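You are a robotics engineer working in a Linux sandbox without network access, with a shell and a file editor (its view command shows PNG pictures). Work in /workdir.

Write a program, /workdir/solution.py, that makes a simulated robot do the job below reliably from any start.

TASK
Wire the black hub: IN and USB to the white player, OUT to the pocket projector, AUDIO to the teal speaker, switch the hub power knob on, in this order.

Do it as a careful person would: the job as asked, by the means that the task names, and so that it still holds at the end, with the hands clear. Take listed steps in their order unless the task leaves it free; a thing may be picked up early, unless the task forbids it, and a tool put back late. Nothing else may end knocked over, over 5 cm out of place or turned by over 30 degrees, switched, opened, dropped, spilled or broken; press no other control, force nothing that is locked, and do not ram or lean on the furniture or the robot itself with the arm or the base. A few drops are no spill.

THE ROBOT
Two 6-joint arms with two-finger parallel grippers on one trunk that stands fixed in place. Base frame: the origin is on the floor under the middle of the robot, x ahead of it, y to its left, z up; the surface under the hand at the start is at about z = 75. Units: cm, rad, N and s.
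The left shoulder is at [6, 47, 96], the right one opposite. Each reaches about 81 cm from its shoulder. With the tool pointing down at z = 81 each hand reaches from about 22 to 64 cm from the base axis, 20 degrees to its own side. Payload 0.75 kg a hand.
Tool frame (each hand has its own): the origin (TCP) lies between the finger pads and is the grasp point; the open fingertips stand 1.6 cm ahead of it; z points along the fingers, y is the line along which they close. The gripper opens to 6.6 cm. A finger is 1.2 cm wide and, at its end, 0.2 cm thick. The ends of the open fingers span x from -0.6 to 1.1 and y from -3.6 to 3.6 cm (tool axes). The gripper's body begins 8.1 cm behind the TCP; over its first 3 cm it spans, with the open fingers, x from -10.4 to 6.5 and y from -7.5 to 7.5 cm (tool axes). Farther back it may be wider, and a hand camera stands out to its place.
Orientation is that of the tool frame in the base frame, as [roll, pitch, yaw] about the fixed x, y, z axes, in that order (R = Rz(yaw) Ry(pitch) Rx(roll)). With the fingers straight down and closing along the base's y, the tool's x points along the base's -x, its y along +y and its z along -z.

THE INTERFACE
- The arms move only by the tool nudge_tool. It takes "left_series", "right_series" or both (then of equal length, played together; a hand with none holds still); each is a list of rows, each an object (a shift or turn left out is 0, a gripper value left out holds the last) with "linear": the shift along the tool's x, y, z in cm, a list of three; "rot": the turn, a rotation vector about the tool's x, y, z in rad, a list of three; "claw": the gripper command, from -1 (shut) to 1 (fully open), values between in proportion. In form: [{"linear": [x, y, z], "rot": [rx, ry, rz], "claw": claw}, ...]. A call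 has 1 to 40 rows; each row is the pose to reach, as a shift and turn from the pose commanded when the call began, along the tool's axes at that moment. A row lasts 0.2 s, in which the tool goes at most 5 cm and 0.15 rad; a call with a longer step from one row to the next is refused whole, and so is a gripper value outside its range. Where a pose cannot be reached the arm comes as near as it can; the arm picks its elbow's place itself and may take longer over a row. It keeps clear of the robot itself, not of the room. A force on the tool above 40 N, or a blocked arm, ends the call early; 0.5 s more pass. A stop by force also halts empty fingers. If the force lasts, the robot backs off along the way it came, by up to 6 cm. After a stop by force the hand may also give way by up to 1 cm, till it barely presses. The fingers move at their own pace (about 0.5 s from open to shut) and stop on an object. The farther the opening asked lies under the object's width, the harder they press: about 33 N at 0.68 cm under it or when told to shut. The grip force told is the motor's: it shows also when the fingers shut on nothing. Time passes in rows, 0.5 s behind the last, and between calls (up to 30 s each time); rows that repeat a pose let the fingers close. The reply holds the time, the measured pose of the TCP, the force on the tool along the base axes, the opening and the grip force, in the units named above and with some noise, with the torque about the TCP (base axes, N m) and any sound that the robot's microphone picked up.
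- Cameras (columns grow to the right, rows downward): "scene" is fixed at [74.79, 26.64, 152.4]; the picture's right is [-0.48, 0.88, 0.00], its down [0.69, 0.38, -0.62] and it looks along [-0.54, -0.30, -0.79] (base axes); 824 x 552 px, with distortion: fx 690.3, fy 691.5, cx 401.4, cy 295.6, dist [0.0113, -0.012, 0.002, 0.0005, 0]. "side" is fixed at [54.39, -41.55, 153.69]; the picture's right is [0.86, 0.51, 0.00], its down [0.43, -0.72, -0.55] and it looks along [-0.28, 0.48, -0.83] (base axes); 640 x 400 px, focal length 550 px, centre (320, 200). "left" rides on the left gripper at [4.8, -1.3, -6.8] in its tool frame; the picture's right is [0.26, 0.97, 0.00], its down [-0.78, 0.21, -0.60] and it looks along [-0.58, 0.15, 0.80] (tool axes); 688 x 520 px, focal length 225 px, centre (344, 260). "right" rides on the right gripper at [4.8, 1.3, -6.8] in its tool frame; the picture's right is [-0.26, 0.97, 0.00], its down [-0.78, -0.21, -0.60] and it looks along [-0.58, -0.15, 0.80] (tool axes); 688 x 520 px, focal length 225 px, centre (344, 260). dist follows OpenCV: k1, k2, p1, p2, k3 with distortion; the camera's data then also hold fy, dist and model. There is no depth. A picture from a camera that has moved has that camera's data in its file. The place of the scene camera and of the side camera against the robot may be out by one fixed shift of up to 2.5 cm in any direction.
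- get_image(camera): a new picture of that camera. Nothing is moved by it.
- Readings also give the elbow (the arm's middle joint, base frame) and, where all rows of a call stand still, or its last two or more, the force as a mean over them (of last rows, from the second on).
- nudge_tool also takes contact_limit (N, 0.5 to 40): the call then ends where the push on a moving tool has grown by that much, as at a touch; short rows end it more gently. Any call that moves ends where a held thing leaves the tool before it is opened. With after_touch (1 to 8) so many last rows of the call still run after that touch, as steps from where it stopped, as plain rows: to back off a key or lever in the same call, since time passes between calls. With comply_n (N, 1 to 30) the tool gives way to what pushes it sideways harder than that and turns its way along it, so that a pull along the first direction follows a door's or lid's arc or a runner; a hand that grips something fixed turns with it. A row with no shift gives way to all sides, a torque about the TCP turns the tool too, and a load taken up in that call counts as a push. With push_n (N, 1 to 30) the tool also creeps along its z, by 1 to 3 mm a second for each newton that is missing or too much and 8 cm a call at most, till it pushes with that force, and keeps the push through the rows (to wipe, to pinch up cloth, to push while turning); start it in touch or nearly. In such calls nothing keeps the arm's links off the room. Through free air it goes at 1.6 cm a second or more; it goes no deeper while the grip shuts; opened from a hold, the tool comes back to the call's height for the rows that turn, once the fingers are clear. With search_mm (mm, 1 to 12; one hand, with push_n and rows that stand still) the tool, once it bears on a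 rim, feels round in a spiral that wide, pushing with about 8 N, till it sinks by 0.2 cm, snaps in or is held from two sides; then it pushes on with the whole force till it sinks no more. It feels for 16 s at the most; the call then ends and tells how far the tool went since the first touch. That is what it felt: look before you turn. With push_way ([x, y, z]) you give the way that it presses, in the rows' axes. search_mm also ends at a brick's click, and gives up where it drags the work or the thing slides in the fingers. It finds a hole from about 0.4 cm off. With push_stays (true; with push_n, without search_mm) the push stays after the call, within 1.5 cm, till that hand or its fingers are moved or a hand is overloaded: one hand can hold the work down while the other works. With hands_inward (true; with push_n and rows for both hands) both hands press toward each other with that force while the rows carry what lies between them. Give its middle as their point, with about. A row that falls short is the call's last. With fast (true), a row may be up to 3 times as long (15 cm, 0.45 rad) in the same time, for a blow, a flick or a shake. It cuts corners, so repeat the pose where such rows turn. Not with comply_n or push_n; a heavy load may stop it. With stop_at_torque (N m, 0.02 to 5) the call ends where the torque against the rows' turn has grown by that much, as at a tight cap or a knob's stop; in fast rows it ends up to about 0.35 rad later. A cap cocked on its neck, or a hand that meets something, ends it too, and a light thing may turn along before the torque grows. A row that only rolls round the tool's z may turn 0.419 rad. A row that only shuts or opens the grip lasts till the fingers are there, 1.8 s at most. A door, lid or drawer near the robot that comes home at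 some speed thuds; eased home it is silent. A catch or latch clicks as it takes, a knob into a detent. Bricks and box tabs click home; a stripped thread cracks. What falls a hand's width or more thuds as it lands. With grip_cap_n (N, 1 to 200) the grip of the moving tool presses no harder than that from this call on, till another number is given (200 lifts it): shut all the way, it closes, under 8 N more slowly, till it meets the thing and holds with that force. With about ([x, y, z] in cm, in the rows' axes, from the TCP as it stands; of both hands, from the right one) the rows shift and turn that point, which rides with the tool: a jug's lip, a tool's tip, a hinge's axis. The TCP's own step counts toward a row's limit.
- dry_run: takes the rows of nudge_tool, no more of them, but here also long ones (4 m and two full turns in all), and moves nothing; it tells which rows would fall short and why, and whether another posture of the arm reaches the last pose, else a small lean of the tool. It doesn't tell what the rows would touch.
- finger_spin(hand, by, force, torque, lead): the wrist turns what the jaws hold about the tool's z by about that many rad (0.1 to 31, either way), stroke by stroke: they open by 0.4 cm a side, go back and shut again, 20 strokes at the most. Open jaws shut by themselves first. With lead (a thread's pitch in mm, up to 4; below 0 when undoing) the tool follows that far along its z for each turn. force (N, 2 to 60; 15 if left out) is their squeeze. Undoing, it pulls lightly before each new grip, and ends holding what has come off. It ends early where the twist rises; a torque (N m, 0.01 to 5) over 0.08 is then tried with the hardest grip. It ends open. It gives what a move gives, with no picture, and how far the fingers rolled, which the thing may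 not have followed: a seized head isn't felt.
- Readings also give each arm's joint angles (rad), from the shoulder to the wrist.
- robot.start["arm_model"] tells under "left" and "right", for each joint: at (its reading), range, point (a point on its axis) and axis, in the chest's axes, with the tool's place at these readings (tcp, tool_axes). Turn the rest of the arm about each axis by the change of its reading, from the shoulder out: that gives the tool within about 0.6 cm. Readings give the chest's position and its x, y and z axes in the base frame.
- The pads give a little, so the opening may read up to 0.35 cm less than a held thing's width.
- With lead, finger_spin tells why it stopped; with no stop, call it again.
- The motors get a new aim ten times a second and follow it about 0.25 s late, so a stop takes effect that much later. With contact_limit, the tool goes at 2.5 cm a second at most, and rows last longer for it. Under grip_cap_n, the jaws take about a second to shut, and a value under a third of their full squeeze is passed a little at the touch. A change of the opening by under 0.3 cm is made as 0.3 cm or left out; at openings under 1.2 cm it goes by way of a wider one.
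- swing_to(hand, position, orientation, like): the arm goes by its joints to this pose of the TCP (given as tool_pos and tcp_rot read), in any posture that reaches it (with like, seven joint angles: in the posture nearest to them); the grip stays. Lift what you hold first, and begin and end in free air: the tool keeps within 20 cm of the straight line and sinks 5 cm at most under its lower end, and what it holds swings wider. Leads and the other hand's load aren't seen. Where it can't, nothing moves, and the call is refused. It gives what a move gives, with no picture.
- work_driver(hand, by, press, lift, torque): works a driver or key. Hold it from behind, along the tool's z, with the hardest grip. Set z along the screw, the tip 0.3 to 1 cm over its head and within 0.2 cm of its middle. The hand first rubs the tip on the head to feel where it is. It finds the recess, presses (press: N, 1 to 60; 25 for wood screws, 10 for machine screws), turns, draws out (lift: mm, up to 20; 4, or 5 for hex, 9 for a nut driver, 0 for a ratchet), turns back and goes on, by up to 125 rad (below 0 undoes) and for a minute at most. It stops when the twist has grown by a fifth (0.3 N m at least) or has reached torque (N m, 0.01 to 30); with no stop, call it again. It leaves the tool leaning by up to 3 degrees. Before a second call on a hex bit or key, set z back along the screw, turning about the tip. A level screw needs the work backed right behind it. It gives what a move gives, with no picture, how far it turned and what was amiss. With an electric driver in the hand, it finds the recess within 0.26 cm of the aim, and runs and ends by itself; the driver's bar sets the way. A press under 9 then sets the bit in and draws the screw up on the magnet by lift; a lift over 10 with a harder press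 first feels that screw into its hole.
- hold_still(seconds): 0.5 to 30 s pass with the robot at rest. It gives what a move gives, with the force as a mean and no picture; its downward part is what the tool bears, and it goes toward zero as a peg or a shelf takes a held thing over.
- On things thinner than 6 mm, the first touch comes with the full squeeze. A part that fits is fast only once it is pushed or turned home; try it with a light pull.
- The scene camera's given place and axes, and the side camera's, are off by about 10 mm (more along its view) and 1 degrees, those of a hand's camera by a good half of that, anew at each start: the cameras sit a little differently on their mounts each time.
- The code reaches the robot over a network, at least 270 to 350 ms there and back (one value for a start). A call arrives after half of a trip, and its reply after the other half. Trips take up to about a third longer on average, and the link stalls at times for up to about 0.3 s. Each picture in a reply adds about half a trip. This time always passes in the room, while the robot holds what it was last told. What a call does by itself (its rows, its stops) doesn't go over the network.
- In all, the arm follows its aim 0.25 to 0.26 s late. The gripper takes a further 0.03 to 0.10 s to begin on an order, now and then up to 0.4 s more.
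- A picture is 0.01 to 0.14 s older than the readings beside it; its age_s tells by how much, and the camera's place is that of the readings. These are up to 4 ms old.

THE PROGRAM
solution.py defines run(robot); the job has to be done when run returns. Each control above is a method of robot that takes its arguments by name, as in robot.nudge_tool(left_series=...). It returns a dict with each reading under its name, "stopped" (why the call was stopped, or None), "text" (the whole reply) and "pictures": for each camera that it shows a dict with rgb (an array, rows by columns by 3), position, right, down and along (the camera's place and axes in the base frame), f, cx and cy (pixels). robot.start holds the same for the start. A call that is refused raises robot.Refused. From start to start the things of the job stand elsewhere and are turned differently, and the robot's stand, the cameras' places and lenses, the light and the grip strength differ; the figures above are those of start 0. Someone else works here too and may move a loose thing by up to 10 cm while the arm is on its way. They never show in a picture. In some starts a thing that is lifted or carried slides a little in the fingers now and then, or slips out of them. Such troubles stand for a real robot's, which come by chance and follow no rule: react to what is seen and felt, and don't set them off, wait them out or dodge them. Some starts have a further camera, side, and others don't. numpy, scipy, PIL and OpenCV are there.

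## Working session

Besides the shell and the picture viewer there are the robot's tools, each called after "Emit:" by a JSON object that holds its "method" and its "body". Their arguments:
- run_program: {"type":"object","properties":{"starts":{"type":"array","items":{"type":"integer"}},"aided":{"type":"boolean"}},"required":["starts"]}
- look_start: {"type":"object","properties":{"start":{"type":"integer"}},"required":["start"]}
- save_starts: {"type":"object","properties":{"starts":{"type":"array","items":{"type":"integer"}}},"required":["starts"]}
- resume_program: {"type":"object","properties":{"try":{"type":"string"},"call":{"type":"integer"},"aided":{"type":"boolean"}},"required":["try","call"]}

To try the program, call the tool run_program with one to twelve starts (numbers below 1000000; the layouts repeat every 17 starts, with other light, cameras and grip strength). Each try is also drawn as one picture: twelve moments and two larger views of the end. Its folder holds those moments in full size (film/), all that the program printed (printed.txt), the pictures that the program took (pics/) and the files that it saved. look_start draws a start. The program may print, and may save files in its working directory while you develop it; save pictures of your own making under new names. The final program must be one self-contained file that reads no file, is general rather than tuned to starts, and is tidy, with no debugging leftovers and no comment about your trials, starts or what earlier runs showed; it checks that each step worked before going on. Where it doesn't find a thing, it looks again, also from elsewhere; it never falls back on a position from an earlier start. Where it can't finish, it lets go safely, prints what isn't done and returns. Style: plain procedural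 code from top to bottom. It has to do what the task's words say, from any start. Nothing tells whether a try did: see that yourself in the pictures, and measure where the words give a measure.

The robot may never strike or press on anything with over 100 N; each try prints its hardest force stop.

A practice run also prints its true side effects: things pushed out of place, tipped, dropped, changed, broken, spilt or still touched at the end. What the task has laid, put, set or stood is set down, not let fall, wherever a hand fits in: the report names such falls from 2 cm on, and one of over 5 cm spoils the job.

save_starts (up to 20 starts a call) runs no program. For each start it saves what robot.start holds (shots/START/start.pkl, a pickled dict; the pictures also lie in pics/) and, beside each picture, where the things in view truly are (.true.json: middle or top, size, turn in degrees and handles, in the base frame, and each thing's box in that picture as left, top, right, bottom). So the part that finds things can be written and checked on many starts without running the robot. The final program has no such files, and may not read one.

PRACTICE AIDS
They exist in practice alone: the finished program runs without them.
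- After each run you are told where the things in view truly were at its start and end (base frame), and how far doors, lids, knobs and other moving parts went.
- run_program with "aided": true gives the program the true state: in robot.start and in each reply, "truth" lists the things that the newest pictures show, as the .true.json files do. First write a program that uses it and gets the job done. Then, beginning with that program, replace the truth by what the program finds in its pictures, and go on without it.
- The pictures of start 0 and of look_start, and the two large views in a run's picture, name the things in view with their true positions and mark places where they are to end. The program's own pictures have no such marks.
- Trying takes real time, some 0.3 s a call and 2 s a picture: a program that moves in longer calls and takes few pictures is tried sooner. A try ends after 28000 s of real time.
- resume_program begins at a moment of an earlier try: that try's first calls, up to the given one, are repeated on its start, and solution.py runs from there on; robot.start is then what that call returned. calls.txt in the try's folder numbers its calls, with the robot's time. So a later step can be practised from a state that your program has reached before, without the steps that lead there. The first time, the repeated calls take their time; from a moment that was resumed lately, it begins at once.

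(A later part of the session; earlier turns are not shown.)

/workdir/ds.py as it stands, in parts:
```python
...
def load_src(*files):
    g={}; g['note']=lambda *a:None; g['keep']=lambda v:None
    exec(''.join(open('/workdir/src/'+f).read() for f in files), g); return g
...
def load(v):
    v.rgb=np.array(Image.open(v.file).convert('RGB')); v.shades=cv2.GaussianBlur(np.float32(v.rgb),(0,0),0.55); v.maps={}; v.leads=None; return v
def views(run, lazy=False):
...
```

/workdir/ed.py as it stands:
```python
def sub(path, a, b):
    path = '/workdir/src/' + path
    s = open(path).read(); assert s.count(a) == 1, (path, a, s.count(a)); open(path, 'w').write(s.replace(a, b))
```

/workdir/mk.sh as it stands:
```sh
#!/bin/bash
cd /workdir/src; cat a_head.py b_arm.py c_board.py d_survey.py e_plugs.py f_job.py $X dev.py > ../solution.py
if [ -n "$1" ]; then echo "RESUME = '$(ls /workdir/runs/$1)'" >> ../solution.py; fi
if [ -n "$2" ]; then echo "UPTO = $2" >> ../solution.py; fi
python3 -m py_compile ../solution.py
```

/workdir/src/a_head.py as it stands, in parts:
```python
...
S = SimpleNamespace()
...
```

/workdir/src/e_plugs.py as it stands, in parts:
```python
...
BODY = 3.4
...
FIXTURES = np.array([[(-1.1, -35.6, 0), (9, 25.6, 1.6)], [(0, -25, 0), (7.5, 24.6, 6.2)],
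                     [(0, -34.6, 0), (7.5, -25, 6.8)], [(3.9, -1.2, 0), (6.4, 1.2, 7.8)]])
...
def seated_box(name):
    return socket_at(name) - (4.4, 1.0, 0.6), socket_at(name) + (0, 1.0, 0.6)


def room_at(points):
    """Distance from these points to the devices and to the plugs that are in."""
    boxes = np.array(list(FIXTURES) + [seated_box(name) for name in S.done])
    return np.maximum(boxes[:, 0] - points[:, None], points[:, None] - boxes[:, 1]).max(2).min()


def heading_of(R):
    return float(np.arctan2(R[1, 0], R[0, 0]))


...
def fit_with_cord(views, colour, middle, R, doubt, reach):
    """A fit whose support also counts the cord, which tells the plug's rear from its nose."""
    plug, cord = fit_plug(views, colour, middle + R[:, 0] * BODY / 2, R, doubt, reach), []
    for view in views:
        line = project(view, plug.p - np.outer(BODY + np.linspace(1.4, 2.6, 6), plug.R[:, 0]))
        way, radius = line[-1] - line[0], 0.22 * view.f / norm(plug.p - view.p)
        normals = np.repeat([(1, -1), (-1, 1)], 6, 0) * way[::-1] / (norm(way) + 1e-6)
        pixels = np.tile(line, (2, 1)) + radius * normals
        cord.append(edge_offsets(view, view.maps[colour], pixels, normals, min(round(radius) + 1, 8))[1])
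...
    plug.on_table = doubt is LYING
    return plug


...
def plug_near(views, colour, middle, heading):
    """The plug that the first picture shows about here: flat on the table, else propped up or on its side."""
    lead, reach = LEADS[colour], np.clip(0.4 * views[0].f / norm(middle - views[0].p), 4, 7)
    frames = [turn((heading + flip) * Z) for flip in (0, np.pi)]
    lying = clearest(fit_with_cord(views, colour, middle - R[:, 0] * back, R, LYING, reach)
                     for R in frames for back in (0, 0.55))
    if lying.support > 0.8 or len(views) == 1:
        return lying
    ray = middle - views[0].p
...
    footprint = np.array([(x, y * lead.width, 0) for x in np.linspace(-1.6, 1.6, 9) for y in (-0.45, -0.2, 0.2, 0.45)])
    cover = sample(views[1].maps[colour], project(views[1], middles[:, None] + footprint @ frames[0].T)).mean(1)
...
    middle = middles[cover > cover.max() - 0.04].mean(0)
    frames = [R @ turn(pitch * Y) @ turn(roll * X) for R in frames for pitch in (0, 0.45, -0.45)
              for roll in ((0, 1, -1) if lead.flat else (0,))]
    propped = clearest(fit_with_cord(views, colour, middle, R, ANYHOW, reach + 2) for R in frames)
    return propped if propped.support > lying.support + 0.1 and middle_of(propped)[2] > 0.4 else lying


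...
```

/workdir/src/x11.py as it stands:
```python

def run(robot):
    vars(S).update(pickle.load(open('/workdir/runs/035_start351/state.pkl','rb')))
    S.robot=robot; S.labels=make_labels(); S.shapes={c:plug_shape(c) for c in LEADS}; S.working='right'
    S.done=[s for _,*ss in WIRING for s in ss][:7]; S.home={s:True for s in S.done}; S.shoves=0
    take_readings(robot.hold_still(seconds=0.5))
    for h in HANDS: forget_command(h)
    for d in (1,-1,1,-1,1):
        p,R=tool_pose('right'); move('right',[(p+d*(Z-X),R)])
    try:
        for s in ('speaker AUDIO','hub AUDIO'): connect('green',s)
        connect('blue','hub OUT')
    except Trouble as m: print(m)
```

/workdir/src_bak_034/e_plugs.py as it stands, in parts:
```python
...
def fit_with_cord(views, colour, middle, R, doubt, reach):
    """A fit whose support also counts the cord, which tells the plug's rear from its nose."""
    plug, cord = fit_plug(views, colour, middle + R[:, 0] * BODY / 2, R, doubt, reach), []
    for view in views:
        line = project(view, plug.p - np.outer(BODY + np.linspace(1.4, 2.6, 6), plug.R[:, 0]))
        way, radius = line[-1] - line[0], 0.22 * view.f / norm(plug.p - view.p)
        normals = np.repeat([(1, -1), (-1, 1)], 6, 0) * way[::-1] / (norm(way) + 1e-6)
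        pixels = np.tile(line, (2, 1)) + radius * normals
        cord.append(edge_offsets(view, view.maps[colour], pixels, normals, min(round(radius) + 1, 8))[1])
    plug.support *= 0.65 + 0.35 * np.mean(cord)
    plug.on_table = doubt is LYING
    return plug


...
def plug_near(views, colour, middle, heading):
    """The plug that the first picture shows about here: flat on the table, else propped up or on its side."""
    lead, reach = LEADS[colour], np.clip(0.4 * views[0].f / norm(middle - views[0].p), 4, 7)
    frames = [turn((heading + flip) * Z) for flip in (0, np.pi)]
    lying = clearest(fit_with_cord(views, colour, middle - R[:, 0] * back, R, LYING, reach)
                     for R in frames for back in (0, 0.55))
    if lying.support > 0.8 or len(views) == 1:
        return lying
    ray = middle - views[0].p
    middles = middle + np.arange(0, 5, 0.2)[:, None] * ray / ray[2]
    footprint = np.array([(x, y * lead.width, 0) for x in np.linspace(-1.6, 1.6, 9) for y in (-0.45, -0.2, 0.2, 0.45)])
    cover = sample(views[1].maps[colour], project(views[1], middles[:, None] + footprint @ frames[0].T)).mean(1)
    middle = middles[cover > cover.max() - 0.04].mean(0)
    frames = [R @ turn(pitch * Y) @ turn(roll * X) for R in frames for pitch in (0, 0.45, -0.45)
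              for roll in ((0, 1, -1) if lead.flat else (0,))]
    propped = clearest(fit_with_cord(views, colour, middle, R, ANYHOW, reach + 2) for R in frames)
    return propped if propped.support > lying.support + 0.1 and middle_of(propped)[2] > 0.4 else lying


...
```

```bash
cd /workdir; python3 - <<'E'
from ed import sub
sub('f_job.py','''def room_at(points):
    """Distance from these points to the devices and to the plugs that are in."""
    boxes = np.array(list(FIXTURES) + [seated_box(name) for name in S.done])
    return np.maximum(boxes[:, 0] - points[:, None], points[:, None] - boxes[:, 1]).max(2).min()


''','')
sub('e_plugs.py','''def heading_of(R):''','''def room_at(points):
    """Distance from these points to the devices and to the plugs that are in."""
    boxes = np.array(list(FIXTURES) + [seated_box(name) for name in S.done])
    return np.maximum(boxes[:, 0] - points[:, None], points[:, None] - boxes[:, 1]).max(2).min()


def heading_of(R):''')
sub('e_plugs.py','''    plug.support *= 0.65 + 0.35 * np.mean(cord)
''','''    free = room_at(plug.p - np.outer((0.3, BODY / 2, BODY), plug.R[:, 0])) > -0.1
    plug.support *= (0.65 + 0.35 * np.mean(cord)) * (1 if free else 0.5)
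''')
sub('e_plugs.py','''    middles = middle + np.arange(0, 5, 0.2)[:, None] * ray / ray[2]
''','''    middles = middle + np.arange(0, 6, 0.2)[:, None] * ray / ray[2]
''')
sub('e_plugs.py','''    middle = middles[cover''','''    cover *= [room_at(spot[None]) > 0.1 for spot in middles]
    middle = middles[cover''')
E
cat > t35.py <<'E'
import sys
from ds import *
g=load_src('a_head.py','b_arm.py','c_board.py','d_survey.py','e_plugs.py','f_job.py'); S=g['S']
from scipy.spatial.transform import Rotation as Ro
S.shapes={c:g['plug_shape'](c) for c in g['LEADS']}
S.done=[s for _,*ss in g['WIRING'] for s in ss][:7]
vs=views('runs/041_start351',True); by={v.n:v for v in vs}
br=lambda p:'(%s %s %.2f%s)'%(p.p,np.degrees(Ro.from_matrix(p.R).as_euler('xyz')).round(),p.support,'' if p.on_table else ' R')
for n in (12,21,30,40,49,61,76,91,108):
    print(n,'far',*map(br,g['find_plugs']([load(by[n-4])],'green')))
    print('   ',*map(br,g['find_plugs']([load(by[n-2]),load(by[n])],'green')),'TRUE',[(p[1],round(np.degrees(p[2])),p[3]) for p in by[n].plugs if p[0]=='green' and abs(p[1][1]+7.5)>0.2])
E
python3 t35.py; python3 pv.py 041_start351 4 380 8 10 12 74 76
```

```text
12 far ([-7.54 -4.97  0.6 ] [  0.  -0. 172.] 0.69) ([-0.49 -3.    0.6 ] [ 0.  0. 23.] 0.36)
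    ([-0.47 -5.03  6.11] [ 19. -35.  14.] 0.97 R) ([-3.55 -5.98  0.32] [ 15.  25. 178.] 0.33 R) TRUE [(array([-1.7, -5.4,  5.2]), 20, 125)]
21 far ([-4.32 -5.17  0.6 ] [-0.  0. -1.] 0.65) ([ 0.71 -2.34  0.6 ] [-0.  0. 28.] 0.38)
    ([-0.45 -5.09  6.08] [ -6. -36.  12.] 0.99 R) ([-3.66 -5.9   0.27] [ -2.  29. 179.] 0.32 R) ([-2.75 -6.16  3.01] [  6. -35. -11.] 0.32 R) ([-8.03 -4.96  0.61] [  5.  36. 150.] 0.30 R) TRUE [(array([-1.7, -5.4,  5.2]), 20, 124)]
30 far ([-7.16 -5.01  0.6 ] [  0.  -0. 172.] 0.66) ([ 0.74 -2.34  0.6 ] [ 0.  0. 27.] 0.42)
    ([-0.49 -5.08  6.13] [  9. -35.  13.] 0.94 R) ([ 0.43 -6.08  0.92] [15.  7.  3.] 0.28 R) TRUE [(array([-1.7, -5.4,  5.2]), 20, 124)]
40 far ([ 0.22 -2.56  0.6 ] [-0.  0. 27.] 0.36) ([-11.85  -2.8    0.6 ] [  0.   0. -35.] 0.35) ([-9.83 -5.56  0.6 ] [ -0.   0. 171.] 0.32)
    ([-0.44 -5.08  6.04] [  1. -35.  12.] 0.98 R) ([-3.82 -6.09  0.16] [  5.  27. 178.] 0.32 R) TRUE [(array([-1.7, -5.4,  5.2]), 20, 124)]
49 far ([-13.73  -0.25   0.6 ] [ -0.  -0. 144.] 0.41) ([ 0.32 -2.49  0.6 ] [-0.  0. 28.] 0.38) ([-10.07  -5.47   0.6 ] [ -0.   0. 170.] 0.31)
    ([-0.47 -5.14  6.13] [  8. -35.  10.] 0.94 R) ([-3.46 -6.19  0.4 ] [  17.   23. -180.] 0.29 R) TRUE [(array([-1.7, -5.4,  5.2]), 20, 124)]
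61 far ([-7.68 -4.77  0.6 ] [  0.  -0. 170.] 0.64) ([ 0.19 -2.48  0.6 ] [-0.  0. 28.] 0.37)
    ([-0.43 -5.11  6.05] [ -3. -34.  11.] 0.96 R) ([ 0.73 -6.02  0.83] [-8. 10.  4.] 0.33 R) ([-5.02 -6.06  0.61] [ -0.  -0. 176.] 0.16) TRUE [(array([-1.7, -5.4,  5.2]), 20, 124)]
76 far ([-8.23 -5.82  0.6 ] [  0.   0. -15.] 0.49) ([-13.19  -3.99   0.6 ] [  0.   0. -55.] 0.38)
    ([-1.12 -4.1   1.3 ] [ 3. -2. 41.] 0.78 R) ([-5.48 -7.65  1.1 ] [-12.   4. -13.] 0.37 R) ([-11.21  -6.35   2.94] [ -1.   4. 169.] 0.33 R) TRUE [(array([-2.3, -5.1,  1.3]), 42, 93)]
91 far ([-6.85 -7.56  0.6 ] [  0.  -0. -31.] 0.42) ([-13.55  -2.63   0.6 ] [ -0.  -0. -52.] 0.41) ([-7.83 -2.2   0.6 ] [-0.  0. -4.] 0.32)
    ([-1.16 -4.21  1.28] [-1. -9. 43.] 0.85 R) ([-5.77 -4.48  1.85] [ 3. 20. -8.] 0.28 R) TRUE [(array([-2.3, -5.3,  1.1]), 49, 99)]
108 far ([-3.55 -9.72  0.6 ] [-0.  0. 14.] 1.00)
    ([-3.77 -9.79  0.55] [ 4. 19. 19.] 0.97 R) ([-10.89 -11.18   0.62] [  -0.    0. -177.] 0.16) TRUE [(array([ -5.1, -10.3,   1.1]), 26, 71)]
5
```

View /workdir/v/a.png

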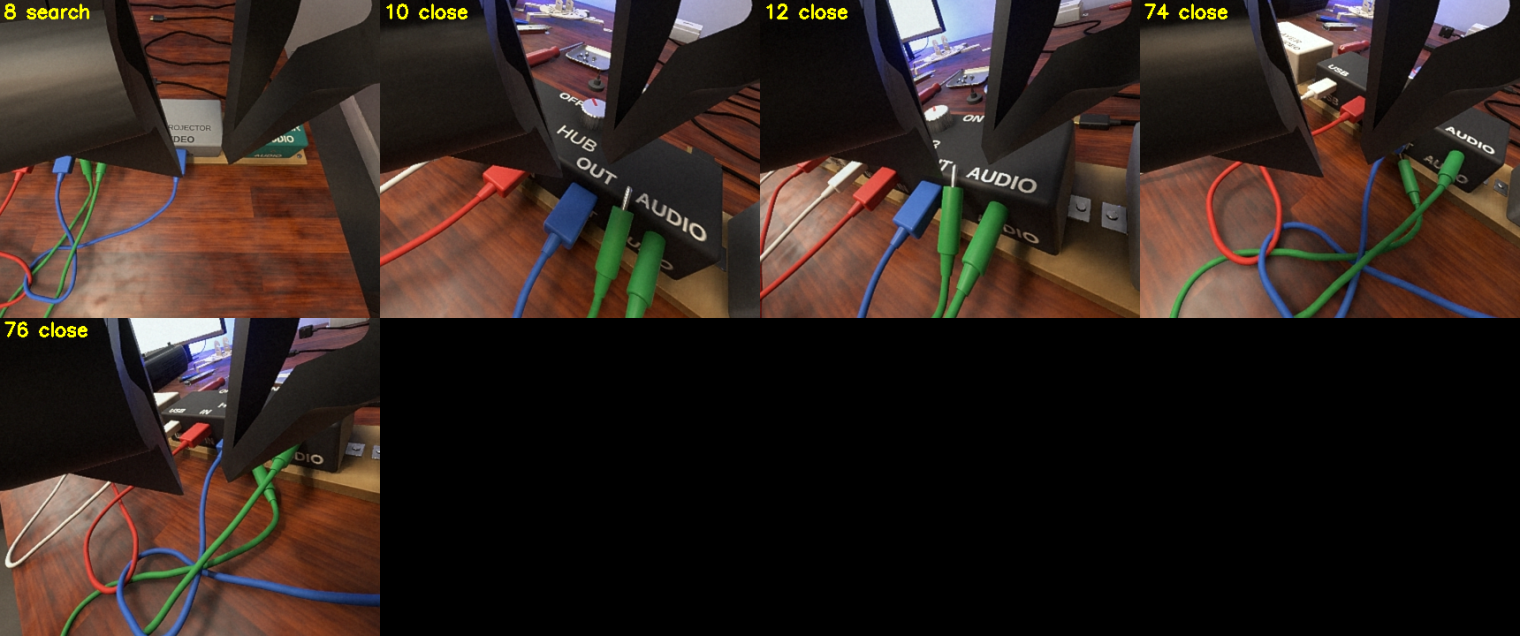

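```bash
cd /workdir && python3 - <<'E'
from ed import sub
sub('e_plugs.py','''    free = room_at(plug.p - np.outer((0.3, BODY / 2, BODY), plug.R[:, 0])) > -0.1
    plug.support *= (0.65 + 0.35 * np.mean(cord)) * (1 if free else 0.5)
''','''    buried = len(views) > 1 and room_at(plug.p - np.outer((0.3, BODY / 2, BODY), plug.R[:, 0])) < -0.1
    plug.support *= (0.65 + 0.35 * np.mean(cord)) * (0.5 if buried else 1)
''')
E
X=x11.py ./mk.sh
```

```text
(no output)
```

Emit:
{"method": "resume_program", "body": {"try": "035_start351", "call": 673, "aided": true}}

```text
start 351: the program ran to its end; ended at 1166 s after 70 calls; force stops 0; side effects: none; picture: runs/042_start351/film.png
truly, at the start (base frame, cm): red video lead middle [37.9, -2.1, 75.4]; red video plug middle [42.5, 9.7, 75.6], turned -9.0 degrees; red video plug middle [38.1, 11.2, 75.6], turned -10.0 degrees; white power lead middle [38.6, 17.2, 75.3]; white power plug middle [42.8, 29.5, 75.5], turned -10.0 degrees; white power plug middle [38.7, 30.2, 75.5], turned -10.0 degrees; blue video lead middle [39.5, -12.1, 75.4]; blue video plug middle [41.3, -25.0, 75.6], turned 176.0 degrees; blue video plug middle [36.9, -24.7, 75.6], turned 179.0 degrees; green audio lead middle [36.9, -21.9, 75.4]; green audio plug middle [36.8, -35.2, 75.6], turned 169.0 degrees; green audio plug middle [32.7, -34.3, 75.6], turned 171.0 degrees; hub power knob middle [52.0, -1.0, 82.0], turned to 0.0 degrees (shut 0.0, open 90.0); video lead plug middle [62.0, -12.1, 75.5], turned 0.0 degrees
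truly, at the end (base frame, cm): red video lead middle [36.7, 3.6, 77.7]; red video plug middle [45.0, 15.2, 79.6], turned -88.0 degrees; red video plug middle [45.0, 1.5, 79.6], turned -91.0 degrees; white power lead middle [32.8, 13.5, 77.4]; white power plug middle [45.0, 6.5, 79.6], turned -90.0 degrees; white power plug middle [45.0, 20.7, 79.6], turned -90.0 degrees; blue video lead middle [37.5, -9.5, 77.9]; blue video plug middle [45.0, -18.4, 79.6], turned -93.0 degrees; blue video plug middle [45.0, -3.6, 79.6], turned -88.0 degrees; green audio lead middle [37.3, -17.6, 78.2]; green audio plug middle [45.3, -31.5, 79.6], turned -90.0 degrees; green audio plug middle [45.3, -8.5, 79.6], turned -90.0 degrees; hub power knob middle [52.0, -1.0, 82.0], turned to 0.0 degrees (shut 0.0, open 90.0); video lead plug middle [62.0, -12.1, 75.5], turned 0.0 degrees; tin lid middle [68.5, -0.5, 77.0], turned -90.0 degrees; spares tin middle [68.5, -0.5, 76.1], turned -90.0 degrees
truly, parts that move: hub power knob turns from 0 (shut) to 90 (open) degrees: 0 at the start, 0 to 0 on the way, 0 at the end
cpu 5
```

```bash
cd /workdir && d=$(ls -d runs/*_start351 | tail -1); echo $d; grep -vE " off |register| R |stops so far|unsure|glide|place |press |held |MARK|TEXT stopped" $d/notes.txt | cut -c1-150 | head -40
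```

```text
runs/042_start351
8 1069s search green ([0.12 -2.59 0.6] rpy [-0 0 28] 0.73)
12 1076s close green ([-0.46 -5.09 6.09] rpy [-10 -35 13] 0.97 RAISED) ([0.7 -6 0.93] rpy [15 5 3] 0.33 RAISED)
12 1076s PLAN green speaker AUDIO direct right [30 -10.31] 1.50 False ([-0.46 -5.09 6.09] rpy [-10 -35 13] 0.97 RAISED)
14 1083s near ([-0.42 -5.06 6.05] rpy [-9 -33 13] 0.98 RAISED) moved [0.04 0.03 -0.04] || est-true [0.26 0.06 0.04] yaw 20 tilt 125
14 1083s near ([-0.19 -4.95 0.6] rpy [0 0 11] 0.07) moved [0.26 0.15 0] || est-true [0.04 2.26 -4] yaw 0 tilt 90
14 1083s ASIDE 0.00 0.00
19 1090s down ([-0.47 -5.05 6.08] rpy [-9 -34 13] 0.99 RAISED) moved [-0.05 0.02 0.03] || est-true [0.21 0.07 0.05] yaw 20 tilt 125
21 1092s gripped 1.01 prior [-0.11 -0 2.27] fit [-0.1 0.07 2.26] [0.01 0.09 0.43] 0.83 || est-true [0.18 0.02 0.03] yaw 20 tilt 125
44 1128s RESULT speaker AUDIO NO 18 [1.06 1.01 1 0.87 0.66 0.65 -0.21]
45 1128s gap speaker AUDIO [-0.62 0.06 -0.02] [0.08 -3.22 -1.61] 0.93 || est-true [0.24 -0.03 -0.01] yaw -1 tilt 92
49 1134s gap speaker AUDIO [-0.65 0.06 -0] [0.04 -0.98 -2.15] 0.97 || est-true [0.21 -0.01 0.07] yaw -1 tilt 92
49 1134s SHOVE speaker AUDIO 0.65
55 1144s BEHIND 1.00 right [25 0] False 0.57
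59 1150s TEXT heard: snap
60 1151s RESULT speaker AUDIO snap 25 [0.53 0.52 0.46 0.31 -0.11 -0.12]
66 1160s gap speaker AUDIO [-0.05 0.03 -0] [0.01 -0.85 -0.79] 0.94 || est-true [0.21 0.02 -0.03] yaw 0 tilt 90
68 1163s gap hub AUDIO [0.01 -0 -0] [-0.01 -1.11 0.16] 0.99 || est-true [0.27 -0.01 -0.03] yaw 0 tilt 90
70 1165s gap hub OUT [-0.01 -0.01 -0] [-0.42 -0.05 1.86] 1.00 || est-true [0.25 0.03 -0] yaw 2 tilt 90
```

```bash
cd /workdir && rm -rf src_bak_042 && cp -r src src_bak_042 && python3 fin.py && cp solution.py final_v3.py && ./mk.sh
```

```text
unused top set()
rings UNDEFINED {'sections'}
unread fields set()
1470 lines; longest 120
```

Emit:
{"method": "run_program", "body": {"starts": [352,353,354,355,356,359,360,361,362,365,366,368], "aided": true}}

```text
start 352: the program ran to its end; ended at 727 s after 440 calls; force stops 0; side effects: none; picture: runs/043_start352/film.png
truly, at the start (base frame, cm): red video lead middle [42.5, 16.2, 75.3]; red video plug middle [41.9, 29.4, 75.6], turned 17.0 degrees; red video plug middle [37.9, 28.1, 75.6], turned 17.0 degrees; white power lead middle [30.1, 10.6, 75.3]; white power plug middle [33.4, 23.2, 75.5], turned -5.0 degrees; white power plug middle [29.2, 23.6, 75.5], turned -5.0 degrees; blue video lead middle [40.0, -11.3, 75.3]; blue video plug middle [42.6, -24.0, 75.6], turned -178.0 degrees; blue video plug middle [38.5, -24.2, 75.6], turned -178.0 degrees; green audio lead middle [25.2, -11.8, 75.1]; green audio plug middle [32.8, -22.6, 75.6], turned -154.0 degrees; green audio plug middle [29.0, -24.5, 75.6], turned -154.0 degrees; hub power knob middle [52.0, 4.0, 82.0], turned to 0.0 degrees (shut 0.0, open 90.0); video lead plug middle [62.0, -7.1, 75.5], turned 0.0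 degrees
truly, at the end (base frame, cm): red video lead middle [32.9, 13.0, 77.4]; red video plug middle [45.0, 6.5, 79.6], turned -90.0 degrees; red video plug middle [45.0, 20.3, 79.6], turned -90.0 degrees; white power lead middle [32.8, 18.5, 77.5]; white power plug middle [45.0, 11.5, 79.6], turned -90.0 degrees; white power plug middle [45.1, 25.7, 79.6], turned -90.0 degrees; blue video lead middle [33.9, -6.0, 77.5]; blue video plug middle [45.0, -13.5, 79.5], turned -90.0 degrees; blue video plug middle [45.0, 1.5, 79.6], turned -90.0 degrees; green audio lead middle [34.7, -15.4, 78.0]; green audio plug middle [45.3, -26.5, 79.6], turned 91.0 degrees; green audio plug middle [45.3, -3.5, 79.6], turned -89.0 degrees; hub power knob middle [52.0, 4.0, 82.0], turned to 90.0 degrees (shut 0.0, open 90.0); purple swab tube middle [32.5, 57.5, 78.7], turned -90.0 degrees; blue spray bottle middle [29.5, 63.0, 79.1], turned -90.0 degrees; green lens brush middle [32.5, 68.2, 79.4], turned -90.0 degrees
truly, parts that move: hub power knob turns from 0 (shut) to 90 (open) degrees: 0 at the start, 0 to 90 on the way, 90 at the end
cpu 34

start 353: the program ran to its end; ended at 715 s after 424 calls; force stops 0; side effects: none; picture: runs/043_start353/film.png
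truly, at the start (base frame, cm): red video lead middle [39.2, 7.2, 75.3]; red video plug middle [42.7, 19.7, 75.6], turned -6.0 degrees; red video plug middle [38.5, 20.2, 75.6], turned -6.0 degrees; white power lead middle [33.8, 16.6, 75.3]; white power plug middle [39.8, 28.4, 75.5], turned -9.0 degrees; white power plug middle [35.6, 29.0, 75.5], turned -9.0 degrees; blue video lead middle [38.7, -16.3, 75.3]; blue video plug middle [41.8, -28.9, 75.6], turned -176.0 degrees; blue video plug middle [37.6, -29.2, 75.6], turned -176.0 degrees; green audio lead middle [27.5, -13.2, 75.3]; green audio plug middle [30.7, -26.0, 75.6], turned -175.0 degrees; green audio plug middle [26.6, -26.3, 75.6], turned -175.0 degrees; hub power knob middle [52.0, 4.0, 82.0], turned to 0.0 degrees (shut 0.0, open 90.0)
truly, at the end (base frame, cm): red video lead middle [33.8, 13.4, 77.5]; red video plug middle [45.0, 20.3, 79.6], turned -90.0 degrees; red video plug middle [45.0, 6.5, 79.6], turned -91.0 degrees; white power lead middle [33.9, 19.0, 77.6]; white power plug middle [45.0, 25.7, 79.6], turned -90.0 degrees; white power plug middle [45.0, 11.5, 79.6], turned -90.0 degrees; blue video lead middle [34.5, -6.6, 77.5]; blue video plug middle [45.0, -13.5, 79.6], turned -90.0 degrees; blue video plug middle [45.0, 1.4, 79.6], turned -89.0 degrees; green audio lead middle [35.6, -13.8, 77.5]; green audio plug middle [45.3, -26.5, 79.6], turned -90.0 degrees; green audio plug middle [45.3, -3.5, 79.6], turned -90.0 degrees; hub power knob middle [52.0, 4.0, 82.0], turned to 90.0 degrees (shut 0.0, open 90.0); purple swab tube middle [32.5, 57.5, 78.7], turned -90.0 degrees; blue spray bottle middle [29.5, 63.0, 79.1], turned -90.0 degrees; green lens brush middle [32.5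, 68.2, 79.4], turned -90.0 degrees
truly, parts that move: hub power knob turns from 0 (shut) to 90 (open) degrees: 0 at the start, 0 to 90 on the way, 90 at the end
cpu 33

start 354: the program ran to its end; ended at 839 s after 490 calls; force stops 0; side effects: none; picture: runs/043_start354/film.png
truly, at the start (base frame, cm): red video lead middle [46.7, -6.7, 75.4]; red video plug middle [45.5, 6.1, 75.6], turned 19.0 degrees; red video plug middle [40.5, 4.9, 75.6], turned 27.0 degrees; white power lead middle [39.6, 16.1, 75.3]; white power plug middle [45.2, 27.8, 75.5], turned -17.0 degrees; white power plug middle [41.2, 29.0, 75.5], turned -17.0 degrees; blue video lead middle [45.9, -11.3, 75.5]; blue video plug middle [47.0, -24.8, 75.6], turned 164.0 degrees; blue video plug middle [41.0, -23.0, 75.6], turned 178.0 degrees; green audio lead middle [39.9, -25.7, 75.3]; green audio plug middle [47.1, -36.2, 75.6], turned 165.0 degrees; green audio plug middle [43.0, -35.1, 75.6], turned 165.0 degrees; hub power knob middle [57.0, -1.0, 82.0], turned to 0.0 degrees (shut 0.0, open 90.0)
truly, at the end (base frame, cm): red video lead middle [38.7, 5.3, 77.4]; red video plug middle [50.0, 1.6, 79.6], turned -92.0 degrees; red video plug middle [50.0, 15.3, 79.6], turned -90.0 degrees; white power lead middle [38.8, 13.5, 77.6]; white power plug middle [50.0, 20.7, 79.6], turned -90.0 degrees; white power plug middle [50.0, 6.5, 79.6], turned -90.0 degrees; blue video lead middle [41.1, -7.3, 78.2]; blue video plug middle [50.0, -3.5, 79.6], turned -90.0 degrees; blue video plug middle [50.0, -18.5, 79.6], turned -90.0 degrees; green audio lead middle [41.4, -19.9, 77.8]; green audio plug middle [50.3, -31.5, 79.7], turned -90.0 degrees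; green audio plug middle [50.3, -8.5, 79.6], turned -90.0 degrees; hub power knob middle [57.0, -1.0, 82.0], turned to 90.0 degrees (shut 0.0, open 90.0); purple swab tube middle [37.5, 52.5, 78.7], turned -90.0 degrees; blue spray bottle middle [34.5, 58.0, 79.1], turned -90.0 degrees; green lens brush middle [37.5, 63.2, 79.4], turned -90.0 degrees
truly, parts that move: hub power knob turns from 0 (shut) to 90 (open) degrees: 0 at the start, 0 to 90 on the way, 90 at the end; focus ring turns from 0 (shut) to 120 (open) degrees: 20 at the start, 20 to 20 on the way, 20 at the end
projector VIDEO: the plug has slid in the fingers
cpu 39

start 355: the program ran to its end; ended at 892 s after 529 calls; force stops 0; side effects: none; picture: runs/043_start355/film.png
truly, at the start (base frame, cm): red video lead middle [46.9, 6.8, 75.7]; red video plug middle [47.4, 20.4, 75.6], turned 5.0 degrees; red video plug middle [41.4, 18.1, 75.6], turned 10.0 degrees; white power lead middle [45.3, 26.7, 75.3]; white power plug middle [44.0, 39.6, 75.5], turned 15.0 degrees; white power plug middle [40.0, 38.5, 75.5], turned 15.0 degrees; blue video lead middle [47.4, -5.1, 75.3]; blue video plug middle [47.5, -18.0, 75.6], turned 165.0 degrees; blue video plug middle [43.1, -17.5, 75.6], turned 172.0 degrees; green audio lead middle [34.5, -11.2, 75.3]; green audio plug middle [39.0, -23.7, 75.6], turned -169.0 degrees; green audio plug middle [34.9, -24.4, 75.6], turned -169.0 degrees; hub power knob middle [57.0, 9.0, 82.0], turned to 0.0 degrees (shut 0.0, open 90.0)
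truly, at the end (base frame, cm): red video lead middle [38.5, 16.3, 77.4]; red video plug middle [50.0, 11.5, 79.6], turned -89.0 degrees; red video plug middle [50.0, 25.3, 79.6], turned -90.0 degrees; white power lead middle [44.2, 19.9, 77.4]; white power plug middle [50.0, 30.7, 79.6], turned -90.0 degrees; white power plug middle [50.0, 16.5, 79.6], turned -91.0 degrees; blue video lead middle [39.3, -1.1, 77.4]; blue video plug middle [50.0, -8.5, 79.6], turned -90.0 degrees; blue video plug middle [50.0, 6.5, 79.6], turned -90.0 degrees; green audio lead middle [38.9, -9.9, 77.4]; green audio plug middle [50.3, 1.5, 79.6], turned -89.0 degrees; green audio plug middle [50.3, -21.5, 79.6], turned -91.0 degrees; hub power knob middle [57.0, 9.0, 82.0], turned to 90.0 degrees (shut 0.0, open 90.0); purple swab tube middle [37.5, 62.5, 78.7], turned -90.0 degrees; blue spray bottle middle [34.5, 68.0, 79.1], turned -90.0 degrees; green lens brush middle [37.5, 73.2, 79.4], turned -90.0 degrees
truly, parts that move: hub power knob turns from 0 (shut) to 90 (open) degrees: 0 at the start, 0 to 90 on the way, 90 at the end; focus ring turns from 0 (shut) to 120 (open) degrees: 20 at the start, 20 to 20 on the way, 20 at the end
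hub OUT: the fingers closed to 0.00 cm
projector VIDEO: the plug is not between the fingers
cpu 49

start 356: the program ran to its end; ended at 697 s after 420 calls; force stops 0; side effects: none; picture: runs/043_start356/film.png
truly, at the start (base frame, cm): red video lead middle [33.5, 9.6, 75.3]; red video plug middle [41.5, 19.8, 75.6], turned -29.0 degrees; red video plug middle [37.8, 21.8, 75.6], turned -29.0 degrees; white power lead middle [24.8, 15.0, 75.2]; white power plug middle [32.1, 25.7, 75.5], turned -25.0 degrees; white power plug middle [28.3, 27.5, 75.5], turned -25.0 degrees; blue video lead middle [37.4, -18.0, 75.3]; blue video plug middle [41.1, -30.5, 75.6], turned -173.0 degrees; blue video plug middle [36.9, -31.0, 75.6], turned -173.0 degrees; green audio lead middle [28.1, -11.7, 75.3]; green audio plug middle [34.1, -23.4, 75.6], turned -162.0 degrees; green audio plug middle [30.1, -24.7, 75.6], turned -162.0 degrees; hub power knob middle [52.0, 4.0, 82.0], turned to 0.0 degrees (shut 0.0, open 90.0); video lead plug middle [62.0, -7.1, 75.5], turned 0.0 degrees
truly, at the end (base frame, cm): red video lead middle [33.8, 13.9, 78.1]; red video plug middle [45.1, 20.3, 79.6], turned -90.0 degrees; red video plug middle [45.0, 6.5, 79.6], turned -90.0 degrees; white power lead middle [33.7, 17.3, 77.5]; white power plug middle [45.0, 25.7, 79.5], turned -90.0 degrees; white power plug middle [45.0, 11.5, 79.6], turned -90.0 degrees; blue video lead middle [34.4, -6.7, 77.5]; blue video plug middle [45.0, -13.5, 79.6], turned -90.0 degrees; blue video plug middle [45.0, 1.4, 79.6], turned -89.0 degrees; green audio lead middle [35.6, -13.7, 77.4]; green audio plug middle [45.3, -26.5, 79.6], turned -90.0 degrees; green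 audio plug middle [45.3, -3.5, 79.6], turned -90.0 degrees; hub power knob middle [52.0, 4.0, 82.0], turned to 90.0 degrees (shut 0.0, open 90.0); purple swab tube middle [32.5, 57.5, 78.7], turned -90.0 degrees
truly, parts that move: hub power knob turns from 0 (shut) to 90 (open) degrees: 0 at the start, 0 to 90 on the way, 90 at the end; top desk pedestal drawer slides from 0 (shut) to 455 (open) mm: 0 at the start, 0 to 0 on the way, 0 at the end
cpu 34

start 359: the program ran to its end; ended at 741 s after 478 calls; force stops 0; side effects: none; picture: runs/043_start359/film.png
truly, at the start (base frame, cm): red video lead middle [42.6, 2.8, 75.3]; red video plug middle [47.0, 14.9, 75.6], turned -10.0 degrees; red video plug middle [43.0, 15.9, 75.6], turned -11.0 degrees; white power lead middle [38.6, 14.9, 75.3]; white power plug middle [47.4, 24.7, 75.5], turned -27.0 degrees; white power plug middle [43.6, 26.6, 75.5], turned -27.0 degrees; blue video lead middle [43.9, -22.8, 75.4]; blue video plug middle [47.1, -35.3, 75.6], turned -173.0 degrees; blue video plug middle [42.9, -35.8, 75.6], turned -173.0 degrees; green audio lead middle [45.2, -11.4, 76.0]; green audio plug middle [38.3, -22.5, 75.6], turned -29.0 degrees; green audio plug middle [35.0, -18.7, 75.6], turned -65.0 degrees; hub power knob middle [57.0, -1.0, 82.0], turned to 0.0 degrees (shut 0.0, open 90.0)
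truly, at the end (base frame, cm): red video lead middle [38.8, 8.3, 77.5]; red video plug middle [50.0, 15.3, 79.6], turned -90.0 degrees; red video plug middle [50.0, 1.5, 79.6], turned -90.0 degrees; white power lead middle [38.8, 13.9, 77.6]; white power plug middle [50.0, 20.7, 79.6], turned -90.0 degrees; white power plug middle [50.0, 6.5, 79.6], turned -90.0 degrees; blue video lead middle [41.0, -14.1, 77.4]; blue video plug middle [50.0, -18.5, 79.6], turned -90.0 degrees; blue video plug middle [50.0, -3.6, 79.6], turned -88.0 degrees; green audio lead middle [39.5, -18.3, 78.3]; green audio plug middle [50.3, -31.5, 79.7], turned 90.0 degrees; green audio plug middle [50.3, -8.5, 79.6], turned 90.0 degrees; hub power knob middle [57.0, -1.0, 82.0], turned to 90.0 degrees (shut 0.0, open 90.0); purple swab tube middle [37.5, 52.5, 78.7], turned -90.0 degrees; blue spray bottle middle [34.5, 58.0, 79.1], turned -90.0 degrees; green lens brush middle [37.5, 63.2, 79.4], turned -90.0 degrees
truly, parts that move: hub power knob turns from 0 (shut) to 90 (open) degrees: 0 at the start, 0 to 90 on the way, 90 at the end; focus ring turns from 0 (shut) to 120 (open) degrees: 20 at the start, 20 to 20 on the way, 20 at the end
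cpu 35

start 360: the program ran to its end; ended at 728 s after 447 calls; force stops 0; side effects: none; picture: runs/043_start360/film.png
truly, at the start (base frame, cm): red video lead middle [47.1, 10.2, 75.3]; red video plug middle [47.2, 23.2, 75.6], turned 9.0 degrees; red video plug middle [43.1, 22.5, 75.6], turned 9.0 degrees; white power lead middle [31.8, -0.2, 75.3]; white power plug middle [37.1, 11.7, 75.5], turned -15.0 degrees; white power plug middle [33.0, 12.8, 75.5], turned -15.0 degrees; blue video lead middle [43.3, -20.3, 75.4]; blue video plug middle [46.8, -32.7, 75.6], turned -174.0 degrees; blue video plug middle [42.7, -33.3, 75.6], turned -174.0 degrees; green audio lead middle [40.7, -17.6, 75.6]; green audio plug middle [38.0, -30.8, 75.6], turned 164.0 degrees; green audio plug middle [33.6, -28.4, 75.6], turned 159.0 degrees; hub power knob middle [57.0, -1.0, 82.0], turned to 0.0 degrees (shut 0.0, open 90.0)
truly, at the end (base frame, cm): red video lead middle [41.8, 13.3, 78.7]; red video plug middle [50.0, 1.6, 79.6], turned -92.0 degrees; red video plug middle [50.0, 15.4, 79.6], turned -94.0 degrees; white power lead middle [38.7, 13.7, 77.6]; white power plug middle [50.0, 20.7, 79.6], turned -91.0 degrees; white power plug middle [50.0, 6.6, 79.6], turned -91.0 degrees; blue video lead middle [40.9, -13.4, 77.1]; blue video plug middle [50.0, -18.5, 79.6], turned -90.0 degrees; blue video plug middle [50.0, -3.6, 79.6], turned -89.0 degrees; green audio lead middle [39.7, -18.5, 78.6]; green audio plug middle [50.3, -8.5, 79.6], turned -90.0 degrees; green audio plug middle [50.3, -31.5, 79.6], turned 91.0 degrees; hub power knob middle [57.0, -1.0, 82.0], turned to 90.0 degrees (shut 0.0, open 90.0); purple swab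 tube middle [37.5, 52.5, 78.7], turned -90.0 degrees; blue spray bottle middle [34.5, 58.0, 79.1], turned -90.0 degrees; green lens brush middle [37.5, 63.2, 79.4], turned -90.0 degrees
truly, parts that move: hub power knob turns from 0 (shut) to 90 (open) degrees: 0 at the start, 0 to 90 on the way, 90 at the end
cpu 36

start 361: the program ran to its end; ended at 731 s after 443 calls; force stops 0; side effects: none; picture: runs/043_start361/film.png
truly, at the start (base frame, cm): red video lead middle [46.5, 5.3, 75.3]; red video plug middle [47.7, 18.2, 75.6], turned 4.0 degrees; red video plug middle [43.5, 17.9, 75.6], turned 4.0 degrees; white power lead middle [39.1, 13.4, 75.3]; white power plug middle [37.9, 26.4, 75.5], turned 15.0 degrees; white power plug middle [33.8, 25.3, 75.5], turned 15.0 degrees; blue video lead middle [45.7, -19.1, 75.3]; blue video plug middle [47.7, -31.9, 75.6], turned 179.0 degrees; blue video plug middle [43.5, -31.9, 75.6], turned 179.0 degrees; green audio lead middle [32.6, -14.0, 75.3]; green audio plug middle [36.2, -26.7, 75.6], turned -174.0 degrees; green audio plug middle [32.0, -27.2, 75.6], turned -174.0 degrees; hub power knob middle [57.0, -1.0, 82.0], turned to 0.0 degrees (shut 0.0, open 90.0)
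truly, at the end (base frame, cm): red video lead middle [37.8, 8.2, 77.3]; red video plug middle [50.0, 1.5, 79.6], turned -90.0 degrees; red video plug middle [50.0, 15.3, 79.6], turned -90.0 degrees; white power lead middle [38.3, 13.2, 77.3]; white power plug middle [50.0, 6.5, 79.6], turned -91.0 degrees; white power plug middle [50.0, 20.7, 79.6], turned -90.0 degrees; blue video lead middle [39.4, -11.8, 77.5]; blue video plug middle [50.0, -18.5, 79.6], turned -90.0 degrees; blue video plug middle [50.0, -3.6, 79.6], turned -88.0 degrees; green audio lead middle [40.6, -18.7, 77.4]; green audio plug middle [50.3, -31.5, 79.6], turned -90.0 degrees; green audio plug middle [50.3, -8.5, 79.6], turned -90.0 degrees; hub power knob middle [57.0, -1.0, 82.0], turned to 90.0 degrees (shut 0.0, open 90.0); purple swab tube middle [37.5, 52.5, 78.7], turned -90.0 degrees; blue spray bottle middle [34.5, 58.0, 79.1], turned -90.0 degrees; green lens brush middle [37.5, 63.2, 79.4], turned -90.0 degrees
truly, parts that move: hub power knob turns from 0 (shut) to 90 (open) degrees: 0 at the start, 0 to 90 on the way, 90 at the end
cpu 35

start 362: the program ran to its end; ended at 819 s after 488 calls; force stops 0; side effects: none; picture: runs/043_start362/film.png
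truly, at the start (base frame, cm): red video lead middle [41.6, 6.4, 78.4]; red video plug middle [41.3, 16.4, 75.6], turned 16.0 degrees; red video plug middle [37.2, 15.3, 75.6], turned 16.0 degrees; white power lead middle [30.2, 18.7, 75.3]; white power plug middle [36.2, 30.2, 75.5], turned -18.0 degrees; white power plug middle [32.2, 31.5, 75.5], turned -18.0 degrees; blue video lead middle [38.6, -16.2, 75.3]; blue video plug middle [41.3, -28.4, 75.6], turned 180.0 degrees; blue video plug middle [37.2, -29.6, 75.6], turned -178.0 degrees; green audio lead middle [37.2, -6.7, 75.4]; green audio plug middle [38.4, -19.9, 75.6], turned 180.0 degrees; green audio plug middle [34.7, -19.6, 75.6], turned 179.0 degrees; hub power knob middle [52.0, 4.0, 82.0], turned to 0.0 degrees (shut 0.0, open 90.0)
truly, at the end (base frame, cm): red video lead middle [35.2, 14.2, 78.6]; red video plug middle [45.0, 6.5, 79.5], turned -90.0 degrees; red video plug middle [45.0, 20.3, 79.6], turned -90.0 degrees; white power lead middle [33.8, 18.6, 77.6]; white power plug middle [45.0, 25.7, 79.6], turned -90.0 degrees; white power plug middle [45.0, 11.5, 79.6], turned -90.0 degrees; blue video lead middle [35.3, -7.7, 77.5]; blue video plug middle [45.0, -13.5, 79.6], turned -90.0 degrees; blue video plug middle [45.0, 1.4, 79.6], turned -87.0 degrees; green audio lead middle [35.8, -14.3, 78.0]; green audio plug middle [45.3, -26.5, 79.6], turned -91.0 degrees; green audio plug middle [45.3, -3.5, 79.6], turned -89.0 degrees; hub power knob middle [52.0, 4.0, 82.0], turned to 90.0 degrees (shut 0.0, open 90.0); purple swab tube middle [32.5, 57.5, 78.7], turned -90.0 degrees; blue spray bottle middle [29.5, 63.0, 79.1], turned -90.0 degrees; green lens brush middle [32.5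, 68.2, 79.4], turned -90.0 degrees
truly, parts that move: hub power knob turns from 0 (shut) to 90 (open) degrees: 0 at the start, 0 to 90 on the way, 90 at the end
cpu 45

start 365: the program ran to its end; ended at 726 s after 440 calls; force stops 0; side effects: none; picture: runs/043_start365/film.png
truly, at the start (base frame, cm): red video lead middle [40.6, 17.0, 75.3]; red video plug middle [42.7, 29.8, 75.6], turned 0.0 degrees; red video plug middle [38.5, 29.8, 75.6], turned 0.0 degrees; white power lead middle [33.0, 15.6, 75.3]; white power plug middle [33.6, 28.6, 75.5], turned 7.0 degrees; white power plug middle [29.4, 28.1, 75.5], turned 7.0 degrees; blue video lead middle [41.3, -4.2, 75.3]; blue video plug middle [40.9, -17.2, 75.6], turned 169.0 degrees; blue video plug middle [36.8, -16.4, 75.6], turned 169.0 degrees; green audio lead middle [32.6, -16.4, 75.3]; green audio plug middle [37.1, -29.0, 75.6], turned -174.0 degrees; green audio plug middle [32.9, -29.4, 75.6], turned -174.0 degrees; hub power knob middle [52.0, 4.0, 82.0], turned to 0.0 degrees (shut 0.0, open 90.0)
truly, at the end (base frame, cm): red video lead middle [39.6, 8.9, 77.5]; red video plug middle [45.0, 20.3, 79.6], turned -89.0 degrees; red video plug middle [45.0, 6.5, 79.6], turned -90.0 degrees; white power lead middle [33.8, 18.6, 77.6]; white power plug middle [45.0, 25.7, 79.6], turned -90.0 degrees; white power plug middle [45.0, 11.5, 79.6], turned -90.0 degrees; blue video lead middle [39.3, -1.5, 77.6]; blue video plug middle [45.0, -13.5, 79.6], turned -90.0 degrees; blue video plug middle [45.0, 1.5, 79.6], turned -89.0 degrees; green audio lead middle [35.8, -14.9, 77.6]; green audio plug middle [45.3, -26.5, 79.6], turned -90.0 degrees; green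 audio plug middle [45.3, -3.5, 79.6], turned -89.0 degrees; hub power knob middle [52.0, 4.0, 82.0], turned to 90.0 degrees (shut 0.0, open 90.0); purple swab tube middle [32.5, 57.5, 78.7], turned -90.0 degrees
truly, parts that move: hub power knob turns from 0 (shut) to 90 (open) degrees: 0 at the start, 0 to 90 on the way, 90 at the end
cpu 33

start 366: the program ran to its end; ended at 789 s after 471 calls; force stops 0; side effects: none; picture: runs/043_start366/film.png
truly, at the start (base frame, cm): red video lead middle [38.3, 11.4, 75.4]; red video plug middle [42.0, 23.9, 75.6], turned -7.0 degrees; red video plug middle [37.8, 24.4, 75.6], turned -7.0 degrees; white power lead middle [43.5, 24.1, 77.8]; white power plug middle [41.3, 36.6, 75.5], turned 31.0 degrees; white power plug middle [37.7, 34.4, 75.5], turned 31.0 degrees; blue video lead middle [39.8, -2.3, 75.4]; blue video plug middle [40.8, -15.3, 75.6], turned 176.0 degrees; blue video plug middle [36.7, -14.9, 75.6], turned 174.0 degrees; green audio lead middle [29.6, 2.1, 75.3]; green audio plug middle [30.9, -11.1, 75.6], turned 177.0 degrees; green audio plug middle [26.7, -10.8, 75.6], turned 177.0 degrees; hub power knob middle [52.0, 9.0, 82.0], turned to 0.0 degrees (shut 0.0, open 90.0); video lead plug middle [62.0, -2.0, 75.5], turned 0.0 degrees; cross-head screwdriver middle [72.5, 26.5, 76.1], turned 85.0 degrees; bit stand middle [67.5, 15.0, 75.8], turned -90.0 degrees
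truly, at the end (base frame, cm): red video lead middle [35.3, 15.6, 77.5]; red video plug middle [45.0, 25.3, 79.6], turned -89.0 degrees; red video plug middle [45.0, 11.5, 79.6], turned -91.0 degrees; white power lead middle [35.6, 21.0, 77.7]; white power plug middle [45.0, 30.7, 79.6], turned -90.0 degrees; white power plug middle [45.0, 16.5, 79.6], turned -90.0 degrees; blue video lead middle [35.8, 2.7, 77.8]; blue video plug middle [45.0, -8.4, 79.6], turned -93.0 degrees; blue video plug middle [45.0, 6.5, 79.6], turned -89.0 degrees; green audio lead middle [35.7, -10.0, 77.6]; green audio plug middle [45.3, -21.5, 79.6], turned -90.0 degrees; green audio plug middle [45.3, 1.5, 79.6], turned -89.0 degrees; hub power knob middle [52.0, 9.0, 82.0], turned to 90.0 degrees (shut 0.0, open 90.0); purple swab tube middle [32.5, 62.5, 78.7], turned -90.0 degrees; blue spray bottle middle [29.5, 68.0, 79.1], turned -90.0 degrees; green lens brush middle [32.5, 73.2, 79.4], turned -90.0 degrees
truly, parts that move: hub power knob turns from 0 (shut) to 90 (open) degrees: 0 at the start, 0 to 90 on the way, 90 at the end
player VIDEO: the plug has turned in the fingers
cpu 39

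start 368: the program ran to its end; ended at 716 s after 416 calls; force stops 0; side effects: none; picture: runs/043_start368/film.png
truly, at the start (base frame, cm): red video lead middle [37.9, -2.1, 75.4]; red video plug middle [42.5, 9.7, 75.6], turned -9.0 degrees; red video plug middle [38.1, 11.2, 75.6], turned -10.0 degrees; white power lead middle [38.6, 17.2, 75.3]; white power plug middle [42.8, 29.5, 75.5], turned -10.0 degrees; white power plug middle [38.6, 30.3, 75.5], turned -10.0 degrees; blue video lead middle [39.5, -12.1, 75.4]; blue video plug middle [41.3, -25.0, 75.6], turned 176.0 degrees; blue video plug middle [36.9, -24.7, 75.6], turned 179.0 degrees; green audio lead middle [36.9, -21.9, 75.4]; green audio plug middle [36.8, -35.2, 75.6], turned 170.0 degrees; green audio plug middle [32.7, -34.3, 75.6], turned 171.0 degrees; hub power knob middle [52.0, -1.0, 82.0], turned to 0.0 degrees (shut 0.0, open 90.0); video lead plug middle [62.0, -12.0, 75.5], turned 0.0 degrees
truly, at the end (base frame, cm): red video lead middle [35.7, 4.9, 77.6]; red video plug middle [45.0, 15.3, 79.6], turned -89.0 degrees; red video plug middle [45.0, 1.5, 79.6], turned -91.0 degrees; white power lead middle [34.0, 13.5, 77.7]; white power plug middle [45.0, 20.7, 79.6], turned -90.0 degrees; white power plug middle [45.0, 6.5, 79.6], turned -91.0 degrees; blue video lead middle [36.1, -8.2, 77.7]; blue video plug middle [45.0, -18.5, 79.6], turned -90.0 degrees; blue video plug middle [45.0, -3.5, 79.6], turned -89.0 degrees; green audio lead middle [34.4, -18.0, 77.6]; green audio plug middle [45.3, -8.5, 79.6], turned -90.0 degrees; green audio plug middle [45.3, -31.5, 79.7], turned -90.0 degrees; hub power knob middle [52.0, -1.0, 82.0],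 turned to 90.0 degrees (shut 0.0, open 90.0); purple swab tube middle [32.5, 52.5, 78.7], turned -90.0 degrees; blue spray bottle middle [29.5, 58.0, 79.1], turned -90.0 degrees
truly, parts that move: hub power knob turns from 0 (shut) to 90 (open) degrees: 0 at the start, 0 to 90 on the way, 90 at the end; focus ring turns from 0 (shut) to 120 (open) degrees: 20 at the start, 20 to 20 on the way, 20 at the end
cpu 34
```

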